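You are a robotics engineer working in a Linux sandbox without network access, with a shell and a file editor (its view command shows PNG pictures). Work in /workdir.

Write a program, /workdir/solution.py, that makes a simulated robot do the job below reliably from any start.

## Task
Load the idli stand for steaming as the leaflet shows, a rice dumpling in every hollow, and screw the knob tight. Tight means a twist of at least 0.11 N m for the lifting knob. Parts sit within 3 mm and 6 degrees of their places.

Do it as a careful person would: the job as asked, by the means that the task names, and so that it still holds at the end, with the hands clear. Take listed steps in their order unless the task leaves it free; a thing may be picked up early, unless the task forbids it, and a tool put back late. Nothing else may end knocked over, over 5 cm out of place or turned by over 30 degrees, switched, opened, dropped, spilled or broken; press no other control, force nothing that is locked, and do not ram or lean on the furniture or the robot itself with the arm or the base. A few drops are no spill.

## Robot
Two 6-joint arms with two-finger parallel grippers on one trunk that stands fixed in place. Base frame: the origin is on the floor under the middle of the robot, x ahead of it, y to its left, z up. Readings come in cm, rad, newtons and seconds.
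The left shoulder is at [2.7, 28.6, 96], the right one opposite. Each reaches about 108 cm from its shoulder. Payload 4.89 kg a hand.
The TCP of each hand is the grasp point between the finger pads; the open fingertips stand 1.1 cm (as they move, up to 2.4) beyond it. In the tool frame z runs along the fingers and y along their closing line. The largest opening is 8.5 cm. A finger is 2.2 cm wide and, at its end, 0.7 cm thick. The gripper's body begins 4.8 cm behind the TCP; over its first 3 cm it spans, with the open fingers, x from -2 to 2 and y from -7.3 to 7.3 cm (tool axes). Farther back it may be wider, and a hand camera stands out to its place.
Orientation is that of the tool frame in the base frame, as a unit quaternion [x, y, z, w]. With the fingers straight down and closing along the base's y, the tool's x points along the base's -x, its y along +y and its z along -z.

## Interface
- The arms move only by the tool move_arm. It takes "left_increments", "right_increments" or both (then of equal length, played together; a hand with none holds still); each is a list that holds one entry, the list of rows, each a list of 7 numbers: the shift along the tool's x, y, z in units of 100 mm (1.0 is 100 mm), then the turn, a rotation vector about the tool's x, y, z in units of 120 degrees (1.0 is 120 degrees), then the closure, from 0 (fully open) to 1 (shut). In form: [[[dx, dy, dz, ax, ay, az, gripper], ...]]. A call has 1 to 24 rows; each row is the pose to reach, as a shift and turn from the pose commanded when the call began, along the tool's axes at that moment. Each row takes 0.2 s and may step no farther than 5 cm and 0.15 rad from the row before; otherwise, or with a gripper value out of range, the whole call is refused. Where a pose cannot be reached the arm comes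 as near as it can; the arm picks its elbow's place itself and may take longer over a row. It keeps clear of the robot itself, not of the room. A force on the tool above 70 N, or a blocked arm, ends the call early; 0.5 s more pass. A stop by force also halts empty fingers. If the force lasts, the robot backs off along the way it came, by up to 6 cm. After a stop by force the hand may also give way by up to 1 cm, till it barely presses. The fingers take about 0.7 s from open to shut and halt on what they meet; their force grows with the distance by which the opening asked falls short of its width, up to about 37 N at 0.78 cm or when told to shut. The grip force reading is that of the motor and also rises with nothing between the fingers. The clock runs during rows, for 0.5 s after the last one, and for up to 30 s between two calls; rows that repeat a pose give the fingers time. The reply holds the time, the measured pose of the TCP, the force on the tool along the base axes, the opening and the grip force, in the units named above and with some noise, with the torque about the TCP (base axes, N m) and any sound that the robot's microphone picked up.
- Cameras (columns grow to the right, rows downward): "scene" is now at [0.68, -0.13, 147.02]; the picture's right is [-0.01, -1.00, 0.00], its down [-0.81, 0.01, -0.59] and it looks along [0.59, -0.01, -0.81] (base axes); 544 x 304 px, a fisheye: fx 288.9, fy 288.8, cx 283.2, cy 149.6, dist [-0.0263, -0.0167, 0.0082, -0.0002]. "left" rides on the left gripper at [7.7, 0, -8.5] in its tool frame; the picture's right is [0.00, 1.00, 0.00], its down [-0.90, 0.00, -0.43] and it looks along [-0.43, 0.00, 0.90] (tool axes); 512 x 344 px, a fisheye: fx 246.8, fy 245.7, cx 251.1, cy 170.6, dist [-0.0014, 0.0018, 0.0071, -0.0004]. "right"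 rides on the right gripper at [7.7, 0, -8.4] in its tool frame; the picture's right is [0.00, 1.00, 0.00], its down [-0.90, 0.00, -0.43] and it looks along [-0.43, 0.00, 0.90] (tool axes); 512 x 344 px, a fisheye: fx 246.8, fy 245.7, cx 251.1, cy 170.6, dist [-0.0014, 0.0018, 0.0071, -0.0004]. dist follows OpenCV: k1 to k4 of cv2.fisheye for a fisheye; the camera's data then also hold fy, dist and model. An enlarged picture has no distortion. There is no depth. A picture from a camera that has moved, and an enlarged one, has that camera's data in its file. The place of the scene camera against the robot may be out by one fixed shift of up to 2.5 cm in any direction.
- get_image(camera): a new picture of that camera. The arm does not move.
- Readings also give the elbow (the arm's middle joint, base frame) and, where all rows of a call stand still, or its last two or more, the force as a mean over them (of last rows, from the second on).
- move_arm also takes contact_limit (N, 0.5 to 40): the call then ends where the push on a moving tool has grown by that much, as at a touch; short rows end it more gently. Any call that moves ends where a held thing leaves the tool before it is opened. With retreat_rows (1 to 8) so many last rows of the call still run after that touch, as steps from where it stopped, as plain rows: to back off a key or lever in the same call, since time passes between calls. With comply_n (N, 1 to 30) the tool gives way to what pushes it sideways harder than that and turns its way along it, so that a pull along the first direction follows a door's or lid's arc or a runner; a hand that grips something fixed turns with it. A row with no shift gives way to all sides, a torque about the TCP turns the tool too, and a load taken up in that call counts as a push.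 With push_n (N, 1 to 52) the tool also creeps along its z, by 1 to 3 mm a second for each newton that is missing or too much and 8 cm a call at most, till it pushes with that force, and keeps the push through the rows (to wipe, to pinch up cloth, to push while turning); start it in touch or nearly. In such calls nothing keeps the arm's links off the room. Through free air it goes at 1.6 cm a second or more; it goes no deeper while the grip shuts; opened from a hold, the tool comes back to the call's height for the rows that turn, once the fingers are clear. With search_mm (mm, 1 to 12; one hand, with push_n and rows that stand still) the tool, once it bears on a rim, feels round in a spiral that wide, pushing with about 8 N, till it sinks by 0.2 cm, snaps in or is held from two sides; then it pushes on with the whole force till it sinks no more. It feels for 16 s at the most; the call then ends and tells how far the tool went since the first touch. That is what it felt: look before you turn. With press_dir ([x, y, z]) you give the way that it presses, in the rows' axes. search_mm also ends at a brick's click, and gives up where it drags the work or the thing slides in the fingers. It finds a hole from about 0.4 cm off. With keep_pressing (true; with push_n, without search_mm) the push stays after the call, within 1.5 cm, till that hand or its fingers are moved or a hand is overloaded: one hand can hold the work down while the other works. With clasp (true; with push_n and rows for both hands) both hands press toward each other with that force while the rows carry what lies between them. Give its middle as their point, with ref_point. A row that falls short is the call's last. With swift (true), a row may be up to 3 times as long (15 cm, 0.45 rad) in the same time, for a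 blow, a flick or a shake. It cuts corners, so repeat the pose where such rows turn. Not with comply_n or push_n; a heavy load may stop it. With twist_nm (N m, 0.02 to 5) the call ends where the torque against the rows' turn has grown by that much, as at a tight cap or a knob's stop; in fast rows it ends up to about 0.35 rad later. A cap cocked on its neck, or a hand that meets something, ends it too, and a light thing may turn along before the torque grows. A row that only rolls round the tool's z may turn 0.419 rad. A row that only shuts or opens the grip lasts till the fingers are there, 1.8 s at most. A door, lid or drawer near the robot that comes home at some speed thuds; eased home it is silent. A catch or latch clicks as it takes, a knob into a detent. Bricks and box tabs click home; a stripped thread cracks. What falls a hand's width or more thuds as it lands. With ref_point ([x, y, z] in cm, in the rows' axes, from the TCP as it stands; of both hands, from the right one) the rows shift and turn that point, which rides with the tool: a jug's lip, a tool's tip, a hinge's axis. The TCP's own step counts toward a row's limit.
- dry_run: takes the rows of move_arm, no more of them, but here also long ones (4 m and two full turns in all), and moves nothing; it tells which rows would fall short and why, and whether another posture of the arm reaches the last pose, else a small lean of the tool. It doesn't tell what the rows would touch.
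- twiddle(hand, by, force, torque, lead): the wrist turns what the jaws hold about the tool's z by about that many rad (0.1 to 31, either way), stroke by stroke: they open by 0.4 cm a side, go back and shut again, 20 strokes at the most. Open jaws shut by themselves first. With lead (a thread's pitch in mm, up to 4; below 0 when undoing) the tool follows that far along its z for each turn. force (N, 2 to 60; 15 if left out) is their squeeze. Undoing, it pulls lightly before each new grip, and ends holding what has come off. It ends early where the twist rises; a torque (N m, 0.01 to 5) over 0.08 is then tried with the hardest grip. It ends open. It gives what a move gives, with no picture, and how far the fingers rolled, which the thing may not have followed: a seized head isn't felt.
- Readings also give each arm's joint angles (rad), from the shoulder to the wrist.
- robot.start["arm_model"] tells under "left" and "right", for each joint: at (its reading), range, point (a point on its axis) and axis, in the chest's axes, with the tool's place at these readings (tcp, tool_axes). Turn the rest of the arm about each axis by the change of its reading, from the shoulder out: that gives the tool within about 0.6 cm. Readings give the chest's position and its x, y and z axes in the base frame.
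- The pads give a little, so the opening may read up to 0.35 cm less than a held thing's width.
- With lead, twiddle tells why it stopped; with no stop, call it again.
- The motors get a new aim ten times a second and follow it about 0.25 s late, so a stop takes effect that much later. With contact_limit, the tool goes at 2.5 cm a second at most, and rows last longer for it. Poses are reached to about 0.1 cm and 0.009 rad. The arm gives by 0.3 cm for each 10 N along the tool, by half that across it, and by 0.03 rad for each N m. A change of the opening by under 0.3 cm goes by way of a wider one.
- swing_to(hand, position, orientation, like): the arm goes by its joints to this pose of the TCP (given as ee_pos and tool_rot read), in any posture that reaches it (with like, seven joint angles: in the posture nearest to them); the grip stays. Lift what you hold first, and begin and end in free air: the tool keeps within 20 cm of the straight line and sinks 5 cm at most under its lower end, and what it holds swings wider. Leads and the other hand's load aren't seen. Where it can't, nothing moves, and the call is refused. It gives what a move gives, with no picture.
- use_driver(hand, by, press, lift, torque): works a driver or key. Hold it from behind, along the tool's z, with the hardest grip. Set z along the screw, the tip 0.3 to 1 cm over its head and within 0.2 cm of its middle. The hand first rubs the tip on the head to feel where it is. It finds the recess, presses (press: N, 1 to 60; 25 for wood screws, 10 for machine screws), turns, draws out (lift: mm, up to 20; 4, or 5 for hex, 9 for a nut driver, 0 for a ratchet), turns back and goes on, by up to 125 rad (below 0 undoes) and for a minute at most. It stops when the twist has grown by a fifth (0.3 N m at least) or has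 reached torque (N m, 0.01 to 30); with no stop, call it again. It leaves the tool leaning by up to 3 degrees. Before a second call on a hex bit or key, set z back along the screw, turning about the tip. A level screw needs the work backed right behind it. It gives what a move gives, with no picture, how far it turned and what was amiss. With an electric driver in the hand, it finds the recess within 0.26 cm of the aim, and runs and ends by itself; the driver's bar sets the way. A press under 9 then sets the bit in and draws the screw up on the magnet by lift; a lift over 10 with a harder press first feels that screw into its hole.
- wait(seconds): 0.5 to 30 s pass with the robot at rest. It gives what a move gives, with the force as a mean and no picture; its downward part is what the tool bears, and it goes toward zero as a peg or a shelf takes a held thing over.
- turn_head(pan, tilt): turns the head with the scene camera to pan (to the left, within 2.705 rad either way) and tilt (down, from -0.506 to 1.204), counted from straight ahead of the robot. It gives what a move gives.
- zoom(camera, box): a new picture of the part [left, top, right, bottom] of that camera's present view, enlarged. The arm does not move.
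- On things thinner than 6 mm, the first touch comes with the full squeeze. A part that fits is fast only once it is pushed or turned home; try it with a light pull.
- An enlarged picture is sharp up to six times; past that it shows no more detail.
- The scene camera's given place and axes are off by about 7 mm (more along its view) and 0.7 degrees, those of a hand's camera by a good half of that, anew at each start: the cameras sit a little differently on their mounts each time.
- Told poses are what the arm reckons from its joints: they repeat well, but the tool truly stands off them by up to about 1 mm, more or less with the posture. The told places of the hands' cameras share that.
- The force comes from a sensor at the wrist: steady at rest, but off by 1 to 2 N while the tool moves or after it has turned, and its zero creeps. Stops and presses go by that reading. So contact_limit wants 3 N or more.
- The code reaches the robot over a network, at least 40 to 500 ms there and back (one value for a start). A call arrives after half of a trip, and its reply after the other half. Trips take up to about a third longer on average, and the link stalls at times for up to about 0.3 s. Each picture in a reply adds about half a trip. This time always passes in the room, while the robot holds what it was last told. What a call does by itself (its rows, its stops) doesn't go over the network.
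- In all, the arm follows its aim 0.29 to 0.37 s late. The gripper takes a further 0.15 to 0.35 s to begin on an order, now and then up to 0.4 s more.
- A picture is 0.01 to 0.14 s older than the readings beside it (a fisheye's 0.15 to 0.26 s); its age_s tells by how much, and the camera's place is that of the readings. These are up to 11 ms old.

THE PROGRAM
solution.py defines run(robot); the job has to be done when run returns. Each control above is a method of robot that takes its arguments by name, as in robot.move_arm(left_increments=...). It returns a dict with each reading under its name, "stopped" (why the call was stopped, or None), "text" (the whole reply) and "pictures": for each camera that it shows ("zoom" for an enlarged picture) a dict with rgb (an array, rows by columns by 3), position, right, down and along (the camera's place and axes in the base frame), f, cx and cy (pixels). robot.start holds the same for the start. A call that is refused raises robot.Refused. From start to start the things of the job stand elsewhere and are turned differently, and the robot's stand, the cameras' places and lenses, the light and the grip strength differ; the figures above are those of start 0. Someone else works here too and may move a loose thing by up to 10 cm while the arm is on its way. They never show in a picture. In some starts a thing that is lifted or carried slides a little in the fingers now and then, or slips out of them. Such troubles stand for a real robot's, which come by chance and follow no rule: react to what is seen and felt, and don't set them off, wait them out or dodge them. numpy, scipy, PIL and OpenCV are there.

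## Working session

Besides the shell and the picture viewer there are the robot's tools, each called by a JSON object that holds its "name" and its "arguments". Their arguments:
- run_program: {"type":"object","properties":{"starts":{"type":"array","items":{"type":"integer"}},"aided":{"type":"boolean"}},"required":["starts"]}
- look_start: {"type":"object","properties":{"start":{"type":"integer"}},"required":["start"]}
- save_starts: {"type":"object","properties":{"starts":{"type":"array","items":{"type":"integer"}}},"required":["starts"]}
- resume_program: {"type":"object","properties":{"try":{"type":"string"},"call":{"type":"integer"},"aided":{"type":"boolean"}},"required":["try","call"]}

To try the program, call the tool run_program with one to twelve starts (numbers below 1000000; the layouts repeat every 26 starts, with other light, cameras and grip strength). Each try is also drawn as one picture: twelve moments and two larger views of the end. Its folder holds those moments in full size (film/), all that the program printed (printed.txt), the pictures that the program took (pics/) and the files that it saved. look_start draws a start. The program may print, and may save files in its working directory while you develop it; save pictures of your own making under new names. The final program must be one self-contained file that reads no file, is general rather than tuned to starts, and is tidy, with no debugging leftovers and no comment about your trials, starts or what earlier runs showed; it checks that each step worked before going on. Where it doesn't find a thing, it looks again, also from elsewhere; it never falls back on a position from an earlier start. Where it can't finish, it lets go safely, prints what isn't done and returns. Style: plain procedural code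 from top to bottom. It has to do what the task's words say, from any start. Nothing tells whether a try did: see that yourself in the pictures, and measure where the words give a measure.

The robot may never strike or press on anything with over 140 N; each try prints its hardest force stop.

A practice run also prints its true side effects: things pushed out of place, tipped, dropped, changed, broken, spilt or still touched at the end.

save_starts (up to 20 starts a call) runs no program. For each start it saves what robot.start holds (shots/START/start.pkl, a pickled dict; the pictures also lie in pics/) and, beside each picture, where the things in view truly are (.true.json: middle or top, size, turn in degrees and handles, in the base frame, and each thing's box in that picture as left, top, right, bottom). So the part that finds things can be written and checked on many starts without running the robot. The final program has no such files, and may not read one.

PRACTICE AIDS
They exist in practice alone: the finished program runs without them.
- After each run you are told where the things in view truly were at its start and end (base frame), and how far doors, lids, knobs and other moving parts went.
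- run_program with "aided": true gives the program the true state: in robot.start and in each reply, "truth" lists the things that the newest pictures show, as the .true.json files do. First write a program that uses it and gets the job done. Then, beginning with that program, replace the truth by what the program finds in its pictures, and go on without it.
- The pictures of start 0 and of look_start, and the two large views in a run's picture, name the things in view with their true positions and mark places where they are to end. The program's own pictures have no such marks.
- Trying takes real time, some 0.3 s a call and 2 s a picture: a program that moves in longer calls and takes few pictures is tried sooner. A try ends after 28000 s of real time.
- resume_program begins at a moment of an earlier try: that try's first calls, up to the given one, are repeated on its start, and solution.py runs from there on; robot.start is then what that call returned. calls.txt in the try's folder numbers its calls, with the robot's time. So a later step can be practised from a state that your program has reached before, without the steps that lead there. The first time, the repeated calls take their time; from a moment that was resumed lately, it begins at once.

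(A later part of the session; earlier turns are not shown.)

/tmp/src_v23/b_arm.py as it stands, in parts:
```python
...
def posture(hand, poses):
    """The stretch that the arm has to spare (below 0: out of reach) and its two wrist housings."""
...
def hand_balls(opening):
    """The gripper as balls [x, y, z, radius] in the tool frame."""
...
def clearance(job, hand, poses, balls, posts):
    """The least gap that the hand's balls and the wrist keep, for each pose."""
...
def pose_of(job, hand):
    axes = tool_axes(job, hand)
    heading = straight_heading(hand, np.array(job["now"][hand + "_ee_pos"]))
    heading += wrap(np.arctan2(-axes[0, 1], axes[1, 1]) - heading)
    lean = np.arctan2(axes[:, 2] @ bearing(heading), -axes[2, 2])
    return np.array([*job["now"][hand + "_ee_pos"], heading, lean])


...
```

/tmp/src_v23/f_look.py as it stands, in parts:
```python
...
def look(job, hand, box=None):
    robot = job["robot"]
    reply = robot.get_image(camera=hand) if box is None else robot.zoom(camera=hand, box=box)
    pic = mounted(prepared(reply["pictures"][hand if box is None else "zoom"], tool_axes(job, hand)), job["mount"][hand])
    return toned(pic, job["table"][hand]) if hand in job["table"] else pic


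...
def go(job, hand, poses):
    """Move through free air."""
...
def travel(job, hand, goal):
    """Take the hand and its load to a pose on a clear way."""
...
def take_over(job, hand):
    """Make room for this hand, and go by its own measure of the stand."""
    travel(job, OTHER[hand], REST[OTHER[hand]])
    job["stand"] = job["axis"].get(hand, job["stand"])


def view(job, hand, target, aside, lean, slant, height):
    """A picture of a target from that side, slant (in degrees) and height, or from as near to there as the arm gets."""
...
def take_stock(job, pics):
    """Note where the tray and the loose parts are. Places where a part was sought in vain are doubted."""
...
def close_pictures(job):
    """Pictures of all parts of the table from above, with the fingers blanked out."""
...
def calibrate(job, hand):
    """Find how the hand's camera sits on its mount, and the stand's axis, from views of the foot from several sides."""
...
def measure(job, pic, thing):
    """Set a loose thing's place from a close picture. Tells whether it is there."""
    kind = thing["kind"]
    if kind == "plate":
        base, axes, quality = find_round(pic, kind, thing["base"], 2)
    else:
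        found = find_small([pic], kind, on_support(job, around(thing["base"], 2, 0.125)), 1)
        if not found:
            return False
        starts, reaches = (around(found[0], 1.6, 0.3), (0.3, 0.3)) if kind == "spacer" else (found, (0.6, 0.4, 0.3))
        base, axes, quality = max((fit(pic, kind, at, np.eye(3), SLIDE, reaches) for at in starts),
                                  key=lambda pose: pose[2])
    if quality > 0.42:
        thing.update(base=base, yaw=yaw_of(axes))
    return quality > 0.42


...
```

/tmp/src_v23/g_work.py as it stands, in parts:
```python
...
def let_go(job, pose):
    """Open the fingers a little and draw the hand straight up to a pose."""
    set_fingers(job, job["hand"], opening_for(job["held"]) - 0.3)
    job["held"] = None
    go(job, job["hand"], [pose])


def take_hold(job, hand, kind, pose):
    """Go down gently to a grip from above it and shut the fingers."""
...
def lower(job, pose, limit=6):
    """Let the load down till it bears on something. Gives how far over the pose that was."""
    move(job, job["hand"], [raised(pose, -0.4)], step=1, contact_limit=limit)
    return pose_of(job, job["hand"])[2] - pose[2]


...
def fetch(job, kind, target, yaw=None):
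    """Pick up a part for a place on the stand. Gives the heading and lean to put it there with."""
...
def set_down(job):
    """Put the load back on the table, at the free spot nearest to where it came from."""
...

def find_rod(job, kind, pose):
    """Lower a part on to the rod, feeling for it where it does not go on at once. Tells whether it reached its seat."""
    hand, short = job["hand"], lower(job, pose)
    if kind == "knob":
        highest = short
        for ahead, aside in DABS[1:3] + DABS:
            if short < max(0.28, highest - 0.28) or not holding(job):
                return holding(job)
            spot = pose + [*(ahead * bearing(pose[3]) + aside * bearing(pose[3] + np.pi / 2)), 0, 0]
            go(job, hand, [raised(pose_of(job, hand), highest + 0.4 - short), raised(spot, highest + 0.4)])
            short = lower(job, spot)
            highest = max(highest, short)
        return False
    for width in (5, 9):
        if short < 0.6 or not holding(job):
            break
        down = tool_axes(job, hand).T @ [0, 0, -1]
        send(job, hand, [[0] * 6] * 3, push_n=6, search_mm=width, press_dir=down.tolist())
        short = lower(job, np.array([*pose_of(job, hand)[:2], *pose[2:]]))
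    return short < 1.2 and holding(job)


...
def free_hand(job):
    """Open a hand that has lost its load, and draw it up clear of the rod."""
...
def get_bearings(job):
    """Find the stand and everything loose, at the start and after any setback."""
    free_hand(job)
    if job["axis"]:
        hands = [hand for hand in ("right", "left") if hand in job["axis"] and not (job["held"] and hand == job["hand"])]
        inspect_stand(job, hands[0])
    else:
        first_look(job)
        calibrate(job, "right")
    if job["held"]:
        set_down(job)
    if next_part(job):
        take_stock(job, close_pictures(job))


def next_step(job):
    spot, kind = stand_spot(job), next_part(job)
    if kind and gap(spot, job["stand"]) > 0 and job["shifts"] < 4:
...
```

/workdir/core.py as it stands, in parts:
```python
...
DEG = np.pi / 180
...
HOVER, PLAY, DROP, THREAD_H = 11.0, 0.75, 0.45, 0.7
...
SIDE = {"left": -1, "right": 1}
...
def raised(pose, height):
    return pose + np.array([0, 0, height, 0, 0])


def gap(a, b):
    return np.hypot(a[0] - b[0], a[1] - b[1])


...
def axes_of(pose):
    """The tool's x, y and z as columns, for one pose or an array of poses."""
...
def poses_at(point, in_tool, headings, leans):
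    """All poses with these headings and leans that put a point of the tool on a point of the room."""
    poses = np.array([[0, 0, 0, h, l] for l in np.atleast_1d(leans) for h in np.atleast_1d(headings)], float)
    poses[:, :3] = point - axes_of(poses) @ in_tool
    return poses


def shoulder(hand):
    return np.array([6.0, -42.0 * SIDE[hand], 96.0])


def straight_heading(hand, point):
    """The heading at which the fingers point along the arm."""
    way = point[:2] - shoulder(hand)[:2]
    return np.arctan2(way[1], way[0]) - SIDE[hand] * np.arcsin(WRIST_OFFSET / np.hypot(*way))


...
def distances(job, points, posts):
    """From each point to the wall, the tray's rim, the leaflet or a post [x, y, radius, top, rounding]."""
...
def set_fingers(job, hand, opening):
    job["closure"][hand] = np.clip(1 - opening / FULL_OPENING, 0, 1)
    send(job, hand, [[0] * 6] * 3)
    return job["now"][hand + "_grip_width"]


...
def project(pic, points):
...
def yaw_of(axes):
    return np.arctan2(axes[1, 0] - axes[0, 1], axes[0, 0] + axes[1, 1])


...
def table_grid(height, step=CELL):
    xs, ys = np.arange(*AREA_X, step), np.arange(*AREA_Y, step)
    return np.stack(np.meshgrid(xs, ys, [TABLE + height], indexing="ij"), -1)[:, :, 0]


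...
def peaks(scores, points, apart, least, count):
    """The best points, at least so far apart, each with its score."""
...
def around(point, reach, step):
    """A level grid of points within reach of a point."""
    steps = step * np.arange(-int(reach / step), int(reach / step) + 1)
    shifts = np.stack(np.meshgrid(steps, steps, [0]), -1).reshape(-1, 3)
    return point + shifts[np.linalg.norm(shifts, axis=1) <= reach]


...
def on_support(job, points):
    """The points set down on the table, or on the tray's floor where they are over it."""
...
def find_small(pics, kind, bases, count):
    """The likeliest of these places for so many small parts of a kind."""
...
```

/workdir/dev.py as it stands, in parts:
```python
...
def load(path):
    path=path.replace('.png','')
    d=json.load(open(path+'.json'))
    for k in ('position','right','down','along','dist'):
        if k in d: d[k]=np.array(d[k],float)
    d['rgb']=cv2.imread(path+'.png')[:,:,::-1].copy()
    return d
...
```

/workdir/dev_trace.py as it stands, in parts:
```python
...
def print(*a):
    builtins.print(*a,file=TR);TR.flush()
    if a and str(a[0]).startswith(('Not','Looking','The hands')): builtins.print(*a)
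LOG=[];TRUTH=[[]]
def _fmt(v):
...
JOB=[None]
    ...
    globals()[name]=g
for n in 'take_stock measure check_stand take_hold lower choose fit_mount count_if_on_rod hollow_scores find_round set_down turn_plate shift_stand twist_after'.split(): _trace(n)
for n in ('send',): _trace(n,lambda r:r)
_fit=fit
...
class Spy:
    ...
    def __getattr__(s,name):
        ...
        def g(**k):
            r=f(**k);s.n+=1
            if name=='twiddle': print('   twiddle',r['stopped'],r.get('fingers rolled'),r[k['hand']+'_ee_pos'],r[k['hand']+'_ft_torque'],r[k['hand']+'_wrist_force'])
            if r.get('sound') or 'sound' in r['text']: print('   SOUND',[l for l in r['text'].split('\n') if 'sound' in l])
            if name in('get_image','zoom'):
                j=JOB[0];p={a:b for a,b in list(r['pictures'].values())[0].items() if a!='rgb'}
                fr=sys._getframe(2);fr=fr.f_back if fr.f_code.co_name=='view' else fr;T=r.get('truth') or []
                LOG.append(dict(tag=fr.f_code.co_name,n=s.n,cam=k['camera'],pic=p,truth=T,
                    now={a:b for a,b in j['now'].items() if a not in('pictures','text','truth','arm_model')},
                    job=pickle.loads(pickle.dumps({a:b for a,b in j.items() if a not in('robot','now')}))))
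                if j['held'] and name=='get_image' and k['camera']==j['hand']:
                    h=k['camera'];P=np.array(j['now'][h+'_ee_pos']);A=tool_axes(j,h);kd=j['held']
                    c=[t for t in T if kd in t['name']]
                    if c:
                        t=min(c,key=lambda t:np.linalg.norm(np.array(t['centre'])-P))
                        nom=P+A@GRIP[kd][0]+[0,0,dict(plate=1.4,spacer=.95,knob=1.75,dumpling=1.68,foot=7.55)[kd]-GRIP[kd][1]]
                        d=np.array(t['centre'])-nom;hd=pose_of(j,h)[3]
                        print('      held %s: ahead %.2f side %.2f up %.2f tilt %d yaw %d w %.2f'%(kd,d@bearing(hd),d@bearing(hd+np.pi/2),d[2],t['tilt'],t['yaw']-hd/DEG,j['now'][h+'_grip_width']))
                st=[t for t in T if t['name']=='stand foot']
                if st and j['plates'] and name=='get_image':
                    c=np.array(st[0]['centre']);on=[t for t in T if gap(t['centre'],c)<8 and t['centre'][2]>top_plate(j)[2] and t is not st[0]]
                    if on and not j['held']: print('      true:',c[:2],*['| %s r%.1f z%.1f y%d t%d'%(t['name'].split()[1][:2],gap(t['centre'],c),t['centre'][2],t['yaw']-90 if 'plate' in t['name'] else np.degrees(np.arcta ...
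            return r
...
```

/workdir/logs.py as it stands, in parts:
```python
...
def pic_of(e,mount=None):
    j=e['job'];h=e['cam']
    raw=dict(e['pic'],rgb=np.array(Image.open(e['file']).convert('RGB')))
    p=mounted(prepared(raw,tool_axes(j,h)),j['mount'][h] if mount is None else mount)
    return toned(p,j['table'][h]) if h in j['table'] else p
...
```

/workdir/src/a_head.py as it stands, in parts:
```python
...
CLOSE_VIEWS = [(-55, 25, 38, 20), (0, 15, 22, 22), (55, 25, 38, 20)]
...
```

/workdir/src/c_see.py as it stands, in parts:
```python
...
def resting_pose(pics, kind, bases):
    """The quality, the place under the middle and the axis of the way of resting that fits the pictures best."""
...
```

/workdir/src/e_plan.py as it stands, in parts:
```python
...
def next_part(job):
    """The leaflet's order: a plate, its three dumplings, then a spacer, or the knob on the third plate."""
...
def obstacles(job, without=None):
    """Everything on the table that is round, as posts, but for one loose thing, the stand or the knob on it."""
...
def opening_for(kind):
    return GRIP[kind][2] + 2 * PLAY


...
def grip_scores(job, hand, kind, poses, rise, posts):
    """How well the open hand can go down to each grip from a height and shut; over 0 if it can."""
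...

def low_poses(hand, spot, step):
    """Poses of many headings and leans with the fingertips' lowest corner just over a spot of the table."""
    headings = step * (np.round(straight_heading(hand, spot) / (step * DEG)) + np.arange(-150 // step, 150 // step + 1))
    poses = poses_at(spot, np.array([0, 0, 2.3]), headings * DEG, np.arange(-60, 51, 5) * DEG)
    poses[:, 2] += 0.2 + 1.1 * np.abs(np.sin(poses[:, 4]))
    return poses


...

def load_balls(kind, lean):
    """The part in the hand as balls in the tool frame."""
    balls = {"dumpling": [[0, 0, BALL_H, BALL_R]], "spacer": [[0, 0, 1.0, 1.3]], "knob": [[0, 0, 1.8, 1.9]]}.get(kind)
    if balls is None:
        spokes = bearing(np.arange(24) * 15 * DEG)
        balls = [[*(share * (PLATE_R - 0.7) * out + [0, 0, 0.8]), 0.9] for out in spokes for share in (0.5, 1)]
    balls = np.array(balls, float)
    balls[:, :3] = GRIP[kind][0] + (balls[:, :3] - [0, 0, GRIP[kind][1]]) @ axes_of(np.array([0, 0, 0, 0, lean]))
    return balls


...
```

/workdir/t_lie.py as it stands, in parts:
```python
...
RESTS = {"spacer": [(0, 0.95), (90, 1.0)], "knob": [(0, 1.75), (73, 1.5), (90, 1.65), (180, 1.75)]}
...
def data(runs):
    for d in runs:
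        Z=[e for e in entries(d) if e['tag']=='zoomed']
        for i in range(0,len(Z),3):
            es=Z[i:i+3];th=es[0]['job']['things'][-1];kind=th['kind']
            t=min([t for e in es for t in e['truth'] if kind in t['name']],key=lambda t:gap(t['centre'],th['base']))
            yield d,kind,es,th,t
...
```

```bash
cd /workdir && python3 - <<'EOF'
import pickle
s=pickle.load(open('/workdir/shots/0/start.pkl','rb'))
print(s['arm_model']['right']['range'],s['arm_model']['right']['at'],s['arm_model']['right']['axis'])
def rep(f,a,b):
    s=open('src/'+f).read();assert s.count(a)==1,(f,a,s.count(a));open('src/'+f,'w').write(s.replace(a,b))
s=open('src/e_plan.py').read()
a=s.index('def low_poses');b=s.index('def load_balls')
s=s[:a]+'''def rate_low_grips(job, hand, thing, spot, step):
    """Grips of many headings and leans with the fingertips' lowest corner just over a spot, and their scores."""
    straight = straight_heading(hand, spot)
    headings = step * (np.round(straight / step) + np.arange(-int(2.6 / step), int(2.6 / step) + 1))
    poses = poses_at(spot, np.array([0, 0, 2.3]), headings, np.arange(-60, 51, 5) * DEG)
    poses[:, 2] += 0.2 + 1.1 * np.abs(np.sin(poses[:, 4]))
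    scores = grip_scores(job, hand, thing["kind"], poses, HOVER, obstacles(job, thing))
    return poses, np.where(scores > 0, scores, 5 * scores - 2) - 0.15 * np.abs(poses[:, 3] - straight) - 0.3 * poses[:, 4] ** 2


def plan_righting(job, hand, thing, axis):
    """The score, the hand and the grips for putting a fallen part upright on a free spot, or else for laying it there."""
    picks, here = rate_low_grips(job, hand, thing, thing["base"], 6 * DEG)
    across = np.abs(axes_of(picks)[..., 1] @ axis)
    here[(across > 0.05) & (across < 0.998)] = -99
    spots = table_grid(0, 1.0)
    spots = on_support(job, spots[(spots[..., 0] > 64) & (spots[..., 0] < 90) & (spots[..., 1] < 20)])
    merits = np.minimum(distances(job, spots, obstacles(job, thing)), 8) - 0.15 * np.hypot(*(spots - shoulder(hand))[:, :2].T)
    rated = [rate_low_grips(job, hand, thing, spot, 15 * DEG) for spot, _ in peaks(merits + 30, spots, 9, 0, 3)]
    puts, there = map(np.concatenate, zip(*rated))
    upward = (axis @ axes_of(picks)) @ axes_of(puts)[:, 2].T
    tilt = np.arccos(np.clip(upward if thing["kind"] == "knob" else np.abs(upward), -1, 1))
    scores = here[:, None] + there - np.minimum(4 * tilt, 1.5 + 2 * np.abs(tilt - np.pi / 2))
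    pick, put = np.unravel_index(np.argmax(scores), scores.shape)
    return scores[pick, put], hand, picks[pick], puts[put]


'''+s[b:]
open('src/e_plan.py','w').write(s)
rep('f_look.py','''    if quality > 0.42:
        thing.update(base=base, yaw=yaw_of(axes))
    return quality > 0.42
''','''    there = quality > (0.6 if kind == "spacer" else 0.42)
    if there:
        thing.update(base=base, yaw=yaw_of(axes))
    return there


def examine(job, thing):
    """Set the place of a spacer or the knob from enlarged pictures from three sides. Gives its axis if it is there."""
    hand, pics = min(job["axis"], key=lambda hand: gap(shoulder(hand), thing["base"])), []
    take_over(job, hand)
    for side in CLOSE_VIEWS:
        pic = view(job, hand, thing["base"], *side)
        middle = np.clip(project(pic, thing["base"] + [0, 0, 1.2]), 48, np.array(pic["rgb"].shape[1::-1]) - 48)
        pics.append(look(job, hand, [int(pixel) for pixel in (*(middle - 48), *(middle + 48))]))
    for found in find_small(pics, thing["kind"], on_support(job, around(thing["base"], 2.5, 0.25)), 1):
        quality, base, axis = resting_pose(pics, thing["kind"], on_support(job, around(found, 1.6, 0.15)))
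        if quality > 0.52:
            thing["base"] = base
            return axis
    job["missed"][thing["kind"]].append(thing["base"])
    thing["doubt"] += 1
    return None
''')
rep('g_work.py','''def find_rod(job, kind, pose):''','''def stand_up(job, thing):
    """If a spacer or the knob has fallen over, put it upright on a free spot. That may take several grips."""
    for _ in range(4):
        axis = examine(job, thing)
        if axis is None or axis[2] > 0.9:
            return
        score, hand, pick, put = max((plan_righting(job, hand, thing, axis) for hand in job["axis"]), key=lambda plan: plan[0])
        if score < -6:
            break
        take_over(job, hand)
        set_fingers(job, hand, opening_for(thing["kind"]))
        travel(job, hand, raised(pick, HOVER))
        take_hold(job, hand, thing["kind"], pick)
        job["origin"] = thing["base"] = on_support(job, put[:3] + 2.3 * axes_of(put)[:, 2])
        go(job, hand, [raised(pick, 6)])
        travel(job, hand, raised(put, 6))
        lower(job, put, 3)
        let_go(job, raised(put, HOVER))
    thing["doubt"] += 2


def find_rod(job, kind, pose):''')
rep('g_work.py','''        take_stock(job, close_pictures(job))
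''','''        take_stock(job, close_pictures(job))
    for thing in job["things"]:
        if thing["kind"] == next_part(job) and thing["kind"] in RESTS:
            stand_up(job, thing)
''')
EOF
sed -i "s/turn_plate shift_stand twist_after'/turn_plate shift_stand twist_after resting_pose examine stand_up'/; s/^for n in ('send',)/_pr=plan_righting\ndef plan_righting(*a):\n    r=_pr(*a);print('   plan_righting',_fmt(r));return r\nfor n in ('send',)/" dev_trace.py; python3 build.py; cat > t_right.py <<'EOF'
from t_lie import *
import core
for d,kind,es,th,t in data(sorted(glob.glob('runs/024_*'))):
    pics=[pic_of(e) for e in es];job=es[0]['job'];t0=time.time()
    f=find_small(pics,kind,on_support(job,around(th['base']+[.8,-.8,0],2.5,.25)),1)
    if not f: print(d,kind,'not found');continue
    q,base,axis=resting_pose(pics,kind,on_support(job,around(f[0],1.6,.15)))
    print(d[-1],kind,t['tilt'],'blob err %.2f q %.2f err %.2f tilt %.0f yaw %.0f  %.1fs'%(gap(f[0],t['centre']),q,gap(base,t['centre']),np.degrees(np.arccos(axis[2])),np.degrees(np.arctan2(axis[1],axis[0])),time.time()-t0),base[:2].round(0),end=' ')
    if axis[2]<.9:
        th['base']=base;t0=time.time()
        sc,h,a,b=max((plan_righting(job,h,th,axis) for h in SIDE),key=lambda p:p[0])
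        up=axes_of(b)@axes_of(a).T@axis
        print('%.2f %s'%(sc,h),'pick h%.0f l%.0f'%tuple(a[3:]/DEG),'put',b[:2].round(0),'h%.0f l%.0f'%tuple(b[3:]/DEG),'up %.2f %.1fs'%(up[2],time.time()-t0),end='')
    print()
EOF
python3 t_right.py
```

```text
[[-2.96706, 2.96706], [-1.65806, 1.95477], [0.0, 0.0], [0.03491, 2.86234], [-1.15192, 4.76475], [-2.96706, 2.96706], [-3.05433, 3.05433]] [-0.42045, -0.01902, 0.0, 1.95686, 1.93854, 1.57097, -0.41993] [[0.0, 0.0, 1.0], [0.4082, 0.9129, 0.0], [0.0, 0.0, 0.0], [0.4082, 0.9129, 0.0], [-0.4082, -0.9129, 0.0], [-0.9129, 0.4082, -0.0008], [0.0006, -0.0005, -1.0]]
0 knob 0 blob err 0.54 q 0.81 err 0.30 tilt 0 yaw 0  2.2s [ 91. -27.] 
0 knob 0 blob err 0.21 q 0.82 err 0.21 tilt 0 yaw 0  1.8s [ 82. -37.] 
0 knob 0 blob err 0.21 q 0.83 err 0.21 tilt 0 yaw 0  2.0s [ 84. -37.] 
0 spacer 0 blob err 0.21 q 0.85 err 0.35 tilt 0 yaw 0  1.3s [ 87. -22.] 
0 spacer 0 blob err 0.21 q 0.86 err 0.28 tilt 0 yaw 0  1.4s [ 85. -22.] 
0 spacer 0 blob err 0.28 q 0.85 err 0.36 tilt 0 yaw 0  1.2s [84. -7.] 
1 knob 0 blob err 0.07 q 0.89 err 0.07 tilt 0 yaw 0  2.0s [ 70. -67.] 
1 knob 0 blob err 0.07 q 0.83 err 0.07 tilt 0 yaw 0  2.1s [ 76. -67.] 
1 knob 0 blob err 0.07 q 0.83 err 0.11 tilt 0 yaw 0  2.2s [ 72. -65.] 
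1 spacer 0 blob err 0.07 q 0.84 err 0.07 tilt 0 yaw 0  1.2s [ 72. -51.] 
1 spacer 90 blob err 0.07 q 0.81 err 0.11 tilt 90 yaw 138  1.4s [ 76. -46.] 2.93 right pick h-42 l50 put [ 66. -16.] h15 l-40 up 1.00 1.1s
1 spacer 90 blob err 0.07 q 0.82 err 0.11 tilt 90 yaw 150  1.2s [ 76. -46.] 2.96 right pick h-30 l50 put [ 66. -16.] h15 l-40 up 1.00 1.0s
2 knob 0 blob err 0.07 q 0.85 err 0.14 tilt 0 yaw 0  1.9s [ 91. -31.] 
2 knob 0 blob err 0.21 q 0.82 err 0.07 tilt 0 yaw 0  2.0s [ 92. -43.] 
2 knob 90 blob err 0.36 q 0.73 err 0.18 tilt 90 yaw -60  2.0s [101. -46.] 1.71 right pick h30 l15 put [ 65. -17.] h15 l0 up 0.00 0.9s
2 spacer 0 blob err 0.28 q 0.88 err 0.07 tilt 0 yaw 0  1.3s [79.  3.] 
2 spacer 90 blob err 0.28 q 0.87 err 0.21 tilt 90 yaw 168  1.2s [97. -4.] 2.83 left pick h-12 l45 put [67. -2.] h15 l-45 up 1.00 0.9s
2 spacer 90 blob err 0.28 q 0.85 err 0.21 tilt 90 yaw 168  1.3s [91. -2.] 2.85 left pick h-12 l45 put [67. -2.] h15 l-45 up 1.00 1.0s
3 knob 0 blob err 0.36 q 0.86 err 0.05 tilt 0 yaw 0  2.0s [ 87. -30.] 
3 knob 73 blob err 0.70 q 0.63 err 0.22 tilt 73 yaw -174  2.0s [ 89. -43.] 2.94 right pick h6 l40 put [ 66. -12.] h15 l-35 up 1.00 1.0s
3 knob 90 blob err 0.73 q 0.72 err 0.14 tilt 90 yaw 102  2.0s [ 98. -38.] 2.71 right pick h-78 l45 put [ 67. -12.] h15 l-45 up 1.00 1.0s
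4 knob 73 blob err 0.95 q 0.77 err 0.27 tilt 73 yaw -168  1.9s [100.   9.] 2.85 left pick h12 l45 put [66. 18.] h-30 l-30 up 1.00 0.8s
4 spacer 90 blob err 0.07 q 0.81 err 0.27 tilt 90 yaw 126  1.2s [ 83. -14.] 1.66 right pick h36 l40 put [ 74. -36.] h0 l0 up -0.00 1.1s
4 spacer 90 blob err 0.21 q 0.86 err 0.22 tilt 90 yaw 144  1.2s [ 79. -17.] 2.80 left pick h-36 l35 put [66. 21.] h60 l-55 up 1.00 1.2s
4 spacer 90 blob err 0.21 q 0.85 err 0.21 tilt 90 yaw 168  1.3s [ 72. -23.] 1.64 right pick h78 l10 put [ 74. -36.] h0 l0 up 0.00 1.1s
5 knob 0 blob err 0.21 q 0.79 err 0.28 tilt 0 yaw 0  2.0s [ 91. -50.] 
5 knob 180 blob err 0.70 q 0.64 err 0.36 tilt 180 yaw 0  2.0s [ 97. -62.] 1.50 right pick h-18 l40 put [ 67. -29.] h0 l-50 up -0.00 0.9s
5 knob 180 blob err 0.49 q 0.66 err 0.29 tilt 180 yaw 0  2.1s [ 92. -62.] 1.50 right pick h-24 l40 put [ 67. -29.] h0 l-50 up -0.00 1.0s
5 spacer 0 blob err 0.28 q 0.91 err 0.22 tilt 0 yaw 0  1.3s [ 92. -28.] 
5 spacer 90 blob err 0.21 q 0.82 err 0.35 tilt 90 yaw 84  1.2s [ 86. -23.] 2.79 right pick h84 l40 put [ 67. -29.] h0 l-50 up -1.00 1.1s
5 spacer 0 blob err 0.28 q 0.86 err 0.35 tilt 0 yaw 0  1.2s [ 95. -21.] 
```

```bash
cd /workdir && python3 - <<'EOF'
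import json,glob,collections,numpy as np
D=collections.defaultdict(list)
for f in glob.glob('shots/*/pics/*.true.json'):
    T=json.load(open(f));T=T if isinstance(T,list) else T.get('things',T)
    for t in T:
        if not any(k in t['name'] for k in('dumpling','spacer','idli plate','lifting knob','stand foot')):
            D[t['name']].append((f.split('/')[1],t.get('centre',t.get('top')),t.get('size'),t.get('yaw')))
for k,v in D.items():
    c=np.array([x[1] for x in v]);print(k,len({x[0] for x in v}),c.min(0),c.max(0),v[0][2])
EOF
```

```text
steel tray 1 [ 79.5 -47.   74.7] [ 79.5 -47.   74.7] [20.0, 20.0, 1.4]
```

View /workdir/start0/pics/000_scene.png

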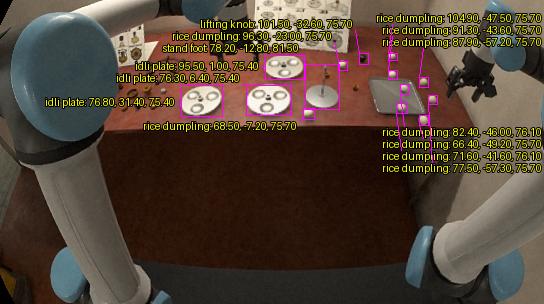

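```bash
cd /workdir && sed -i 's/(spots\[..., 1\] < 20)\])/(spots[..., 1] < 12)])/' src/e_plan.py && cat > dev_right.py <<'EOF'
def _truth(kind,near):
    c=[t for t in LOG[-1]['truth'] if kind in t['name']]
    t=min(c,key=lambda t:gap(t['centre'],near)) if c else None
    return t and (t['centre'],t['tilt'],t['yaw'])
_ex=examine
FLIP=[1]
def examine(job,thing):
    r=_ex(job,thing);print('   TRUE',_truth(thing['kind'],thing['base']),'est',_fmt(thing['base']),_fmt(r))
    return r if r is None else r*FLIP[0]
def load_stand(job):
    JOB[0]=job
    rng=np.random.default_rng(int(abs(job['now']['left_ee_pos'][0])*100))
    get_bearings(job);calibrate(job,'left')
    for kind,mode in (('knob','drop'),('spacer','drop'),('knob','flip'),('spacer','drop')):
      try:
        print('ROUND',kind,mode)
        if mode=='flip':
            FLIP[0]=-1
            for t in job['things']:
                if t['kind']==kind: stand_up(job,t)
            FLIP[0]=1
        else:
            fetch(job,kind,job['stand']+[0,0,10]);hand=job['hand']
            spots=on_support(job,table_grid(0,1.5).reshape(-1,3))
            spots=spots[(spots[:,0]>66)&(spots[:,0]<94)&(spots[:,1]>job['wall']+8)&(spots[:,1]<(0 if hand=='right' else 30))&(spots[:,1]>(-99 if hand=='right' else -10))]
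            spots=spots[distances(job,spots+[0,0,1],obstacles(job))>4]
            p=pose_of(job,hand)
            for _ in range(200):
                spot=spots[rng.integers(len(spots))]
                goal=np.array([*spot[:2],spot[2]+rng.uniform(6,9),straight_heading(hand,spot)+rng.uniform(-1.6,1.6),p[4]-rng.uniform(45,60)*DEG])
                if posture(hand,goal[None])[0][0]>1 and clearance(job,hand,goal[None],hand_balls(6),obstacles(job))[0]>1.5: break
            travel(job,hand,goal);set_fingers(job,hand,6);job['held']=None;free_hand(job)
        take_stock(job,close_pictures(job))
        for t in job['things']:
            if t['kind']==kind: stand_up(job,t)
      except (RuntimeError,job['robot'].Refused) as e:
        print('ERR',e);FLIP[0]=1;free_hand(job)
        if job['held']: set_down(job)
        take_stock(job,close_pictures(job))
    return None
EOF
python3 build.py dev_trace.py dev_right.py && python3 -c "import solution"
```

```text
(no output)
```

{"name": "run_program", "arguments": {"starts": [6,7,8,9], "aided": true}}

```text
start 6: the program ran to its end; ended at 717 s after 361 calls; force stops 0; side effects: none; picture: runs/025_start6/film.png
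truly, at the start (base frame, cm): stand foot middle [81.0, -4.5, 81.5], turned -91.0 degrees; idli plate middle [72.4, 14.4, 75.4], turned -101.0 degrees; rice dumpling middle [76.8, -44.7, 76.1], turned -80.0 degrees; rice dumpling middle [68.6, -17.2, 75.7], turned 94.0 degrees; rice dumpling middle [86.7, -18.6, 75.7], turned -152.0 degrees; brass spacer middle [74.7, -15.9, 74.9], turned 91.0 degrees; idli plate middle [70.4, 38.0, 75.4], turned 63.0 degrees; rice dumpling middle [70.5, -44.4, 76.1], turned 156.0 degrees; rice dumpling middle [91.3, -34.9, 75.7], turned -120.0 degrees; rice dumpling middle [69.5, -54.1, 75.7], turned -94.0 degrees; brass spacer middle [92.4, -2.4, 74.9], turned 133.0 degrees; idli plate middle [101.9, 26.6, 75.4], turned 2.0 degrees; rice dumpling middle [92.1, -9.6, 75.7], turned -23.0 degrees; rice dumpling middle [61.9, -37.3, 75.7], turned 64.0 degrees; rice dumpling middle [97.6, -36.4, 75.7], turned -97.0 degrees; lifting knob middle [83.2, -55.0, 75.7], turned 111.0 degrees
truly, at the end (base frame, cm): stand foot middle [81.0, -4.5, 81.5], turned -91.0 degrees; idli plate middle [72.4, 14.4, 75.4], turned -101.0 degrees; rice dumpling middle [76.8, -44.7, 76.1], turned -80.0 degrees; rice dumpling middle [68.6, -17.2, 75.7], turned 94.0 degrees; rice dumpling middle [86.7, -18.6, 75.7], turned -152.0 degrees; brass spacer middle [73.9, -36.0, 75.3], turned 7.0 degrees; idli plate middle [70.4, 38.0, 75.4], turned 63.0 degrees; rice dumpling middle [70.5, -44.4, 76.1], turned 156.0 degrees; rice dumpling middle [91.3, -34.9, 75.7], turned -120.0 degrees; rice dumpling middle [69.5, -54.1, 75.7], turned -94.0 degrees; brass spacer middle [65.0, -62.0, 74.9], turned 82.0 degrees; idli plate middle [101.9, 26.6, 75.4],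 turned 2.0 degrees; rice dumpling middle [92.1, -9.6, 75.7], turned -23.0 degrees; rice dumpling middle [61.9, -37.3, 75.7], turned 64.0 degrees; rice dumpling middle [97.6, -36.4, 75.7], turned -97.0 degrees; lifting knob middle [64.2, -8.2, 75.7], turned 47.0 degrees

start 7: the program ran to its end; ended at 674 s after 315 calls; force stops 0; side effects: none; picture: runs/025_start7/film.png
truly, at the start (base frame, cm): stand foot middle [88.2, -9.3, 81.5], turned -2.0 degrees; idli plate middle [71.4, 5.0, 75.4], turned -96.0 degrees; rice dumpling middle [92.4, -52.0, 75.7], turned -143.0 degrees; rice dumpling middle [90.7, -23.1, 75.7], turned 109.0 degrees; rice dumpling middle [66.2, -56.5, 75.7], turned 0.0 degrees; brass spacer middle [73.4, -59.3, 74.9], turned -70.0 degrees; idli plate middle [67.1, 33.0, 75.4], turned -139.0 degrees; rice dumpling middle [81.3, -20.2, 75.7], turned 167.0 degrees; rice dumpling middle [69.3, -26.7, 75.7], turned -95.0 degrees; rice dumpling middle [62.2, -28.3, 75.7], turned 131.0 degrees; brass spacer middle [71.2, -9.8, 74.9], turned 179.0 degrees; idli plate middle [94.3, 27.3, 75.4], turned -55.0 degrees; rice dumpling middle [65.4, -12.0, 75.7], turned -107.0 degrees; rice dumpling middle [83.2, -38.0, 76.1], turned 42.0 degrees; rice dumpling middle [90.9, -36.7, 75.7], turned 43.0 degrees; lifting knob middle [106.3, -49.3, 75.7], turned -59.0 degrees
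truly, at the end (base frame, cm): stand foot middle [88.2, -9.3, 81.5], turned -2.0 degrees; idli plate middle [71.4, 5.0, 75.4], turned -96.0 degrees; rice dumpling middle [92.4, -52.0, 75.7], turned -143.0 degrees; rice dumpling middle [90.7, -23.1, 75.7], turned 109.0 degrees; rice dumpling middle [66.2, -56.5, 75.7], turned 0.0 degrees; brass spacer middle [73.4, -59.3, 74.9], turned -70.0 degrees; idli plate middle [67.1, 33.0, 75.4], turned -139.0 degrees; rice dumpling middle [81.3, -20.2, 75.7], turned 167.0 degrees; rice dumpling middle [69.3, -26.7, 75.7], turned -95.0 degrees; rice dumpling middle [62.2, -28.3, 75.7], turned 131.0 degrees; brass spacer middle [71.2, -18.2, 74.9], turned -114.0 degrees; idli plate middle [94.3, 27.3, 75.4], turned -55.0 degrees; rice dumpling middle [65.4, -12.0, 75.7], turned -107.0 degrees; rice dumpling middle [83.2, -38.0, 76.1], turned 42.0 degrees; rice dumpling middle [90.9, -36.7, 75.7], turned 43.0 degrees; lifting knob middle [75.5, -44.3, 76.1], turned -70.0 degrees

start 8: the program ran to its end; ended at 716 s after 361 calls; force stops 0; side effects: none; picture: runs/025_start8/film.png
truly, at the start (base frame, cm): stand foot middle [90.1, -7.5, 81.5], turned -32.0 degrees; idli plate middle [71.2, 6.6, 75.4], turned -86.0 degrees; rice dumpling middle [65.9, -26.9, 75.7], turned -73.0 degrees; rice dumpling middle [92.4, -22.0, 75.7], turned -124.0 degrees; rice dumpling middle [62.6, -50.3, 75.7], turned 70.0 degrees; brass spacer middle [69.6, -17.5, 74.9], turned -129.0 degrees; idli plate middle [70.9, 26.3, 75.4], turned 178.0 degrees; rice dumpling middle [91.6, -35.7, 75.7], turned 83.0 degrees; rice dumpling middle [67.1, -57.9, 75.7], turned -99.0 degrees; rice dumpling middle [77.5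, -55.4, 75.7], turned 53.0 degrees; brass spacer middle [75.3, -27.8, 74.9], turned -113.0 degrees; idli plate middle [89.7, 16.9, 75.4], turned -92.0 degrees; rice dumpling middle [92.6, -46.3, 75.7], turned -76.0 degrees; rice dumpling middle [90.7, -28.2, 75.7], turned 94.0 degrees; rice dumpling middle [100.7, -35.2, 75.7], turned 157.0 degrees; lifting knob middle [107.8, -44.4, 75.7], turned 12.0 degrees
truly, at the end (base frame, cm): stand foot middle [90.1, -7.5, 81.5], turned -32.0 degrees; idli plate middle [71.2, 6.6, 75.4], turned -86.0 degrees; rice dumpling middle [65.9, -26.9, 75.7], turned -73.0 degrees; rice dumpling middle [92.4, -22.0, 75.7], turned -124.0 degrees; rice dumpling middle [62.6, -50.3, 75.7], turned 70.0 degrees; brass spacer middle [74.1, -42.1, 75.3], turned 7.0 degrees; idli plate middle [70.9, 26.3, 75.4], turned 178.0 degrees; rice dumpling middle [91.6, -35.7, 75.7], turned 83.0 degrees; rice dumpling middle [67.1, -57.9, 75.7], turned -99.0 degrees; rice dumpling middle [77.5, -55.4, 75.7], turned 53.0 degrees; brass spacer middle [68.0, -17.0, 74.9], turned -97.0 degrees; idli plate middle [89.7, 16.9, 75.4], turned -92.0 degrees; rice dumpling middle [92.6, -46.3, 75.7], turned -76.0 degrees; rice dumpling middle [90.7, -28.2, 75.7], turned 94.0 degrees; rice dumpling middle [100.7, -35.2, 75.7], turned 157.0 degrees; lifting knob middle [64.4, -8.2, 75.7], turned 137.0 degrees

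start 9: the program ran to its end; ended at 681 s after 371 calls; force stops 0; side effects: none; picture: runs/025_start9/film.png
truly, at the start (base frame, cm): stand foot middle [85.0, -13.9, 81.5], turned -170.0 degrees; idli plate middle [74.9, 7.3, 75.4], turned 34.0 degrees; rice dumpling middle [100.1, -34.5, 75.7], turned -179.0 degrees; rice dumpling middle [66.9, -30.5, 75.7], turned 158.0 degrees; rice dumpling middle [67.9, -21.3, 75.7], turned 58.0 degrees; brass spacer middle [95.0, -35.2, 74.9], turned 4.0 degrees; idli plate middle [95.1, 35.1, 75.4], turned -145.0 degrees; rice dumpling middle [69.4, -8.1, 75.7], turned 153.0 degrees; rice dumpling middle [71.2, -55.1, 75.7], turned 39.0 degrees; rice dumpling middle [72.8, -14.6, 75.7], turned 130.0 degrees; brass spacer middle [95.4, -43.3, 74.9], turned -131.0 degrees; idli plate middle [97.3, 8.8, 75.4], turned -90.0 degrees; rice dumpling middle [67.3, -48.4, 75.7], turned -53.0 degrees; rice dumpling middle [80.9, -44.8, 76.1], turned -63.0 degrees; rice dumpling middle [96.9, -48.9, 75.7], turned -19.0 degrees; lifting knob middle [96.5, -6.5, 75.7], turned -83.0 degrees
truly, at the end (base frame, cm): stand foot middle [85.0, -13.9, 81.5], turned -170.0 degrees; idli plate middle [74.9, 7.3, 75.4], turned 34.0 degrees; rice dumpling middle [100.1, -34.5, 75.7], turned -179.0 degrees; rice dumpling middle [66.9, -30.5, 75.7], turned 158.0 degrees; rice dumpling middle [67.9, -21.3, 75.7], turned 58.0 degrees; brass spacer middle [65.2, -62.2, 74.9], turned -143.0 degrees; idli plate middle [95.1, 35.1, 75.4], turned -145.0 degrees; rice dumpling middle [69.4, -8.1, 75.7], turned 153.0 degrees; rice dumpling middle [71.2, -55.1, 75.7], turned 39.0 degrees; rice dumpling middle [72.5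, -14.4, 75.7], turned 116.0 degrees; brass spacer middle [95.4, -43.3, 74.9], turned -131.0 degrees; idli plate middle [97.3, 8.8, 75.4], turned -90.0 degrees; rice dumpling middle [67.3, -48.4, 75.7], turned -53.0 degrees; rice dumpling middle [80.7, -44.9, 76.1], turned -65.0 degrees; rice dumpling middle [96.9, -48.9, 75.7], turned -19.0 degrees; lifting knob middle [78.4, -36.4, 76.1], turned 57.0 degrees
```

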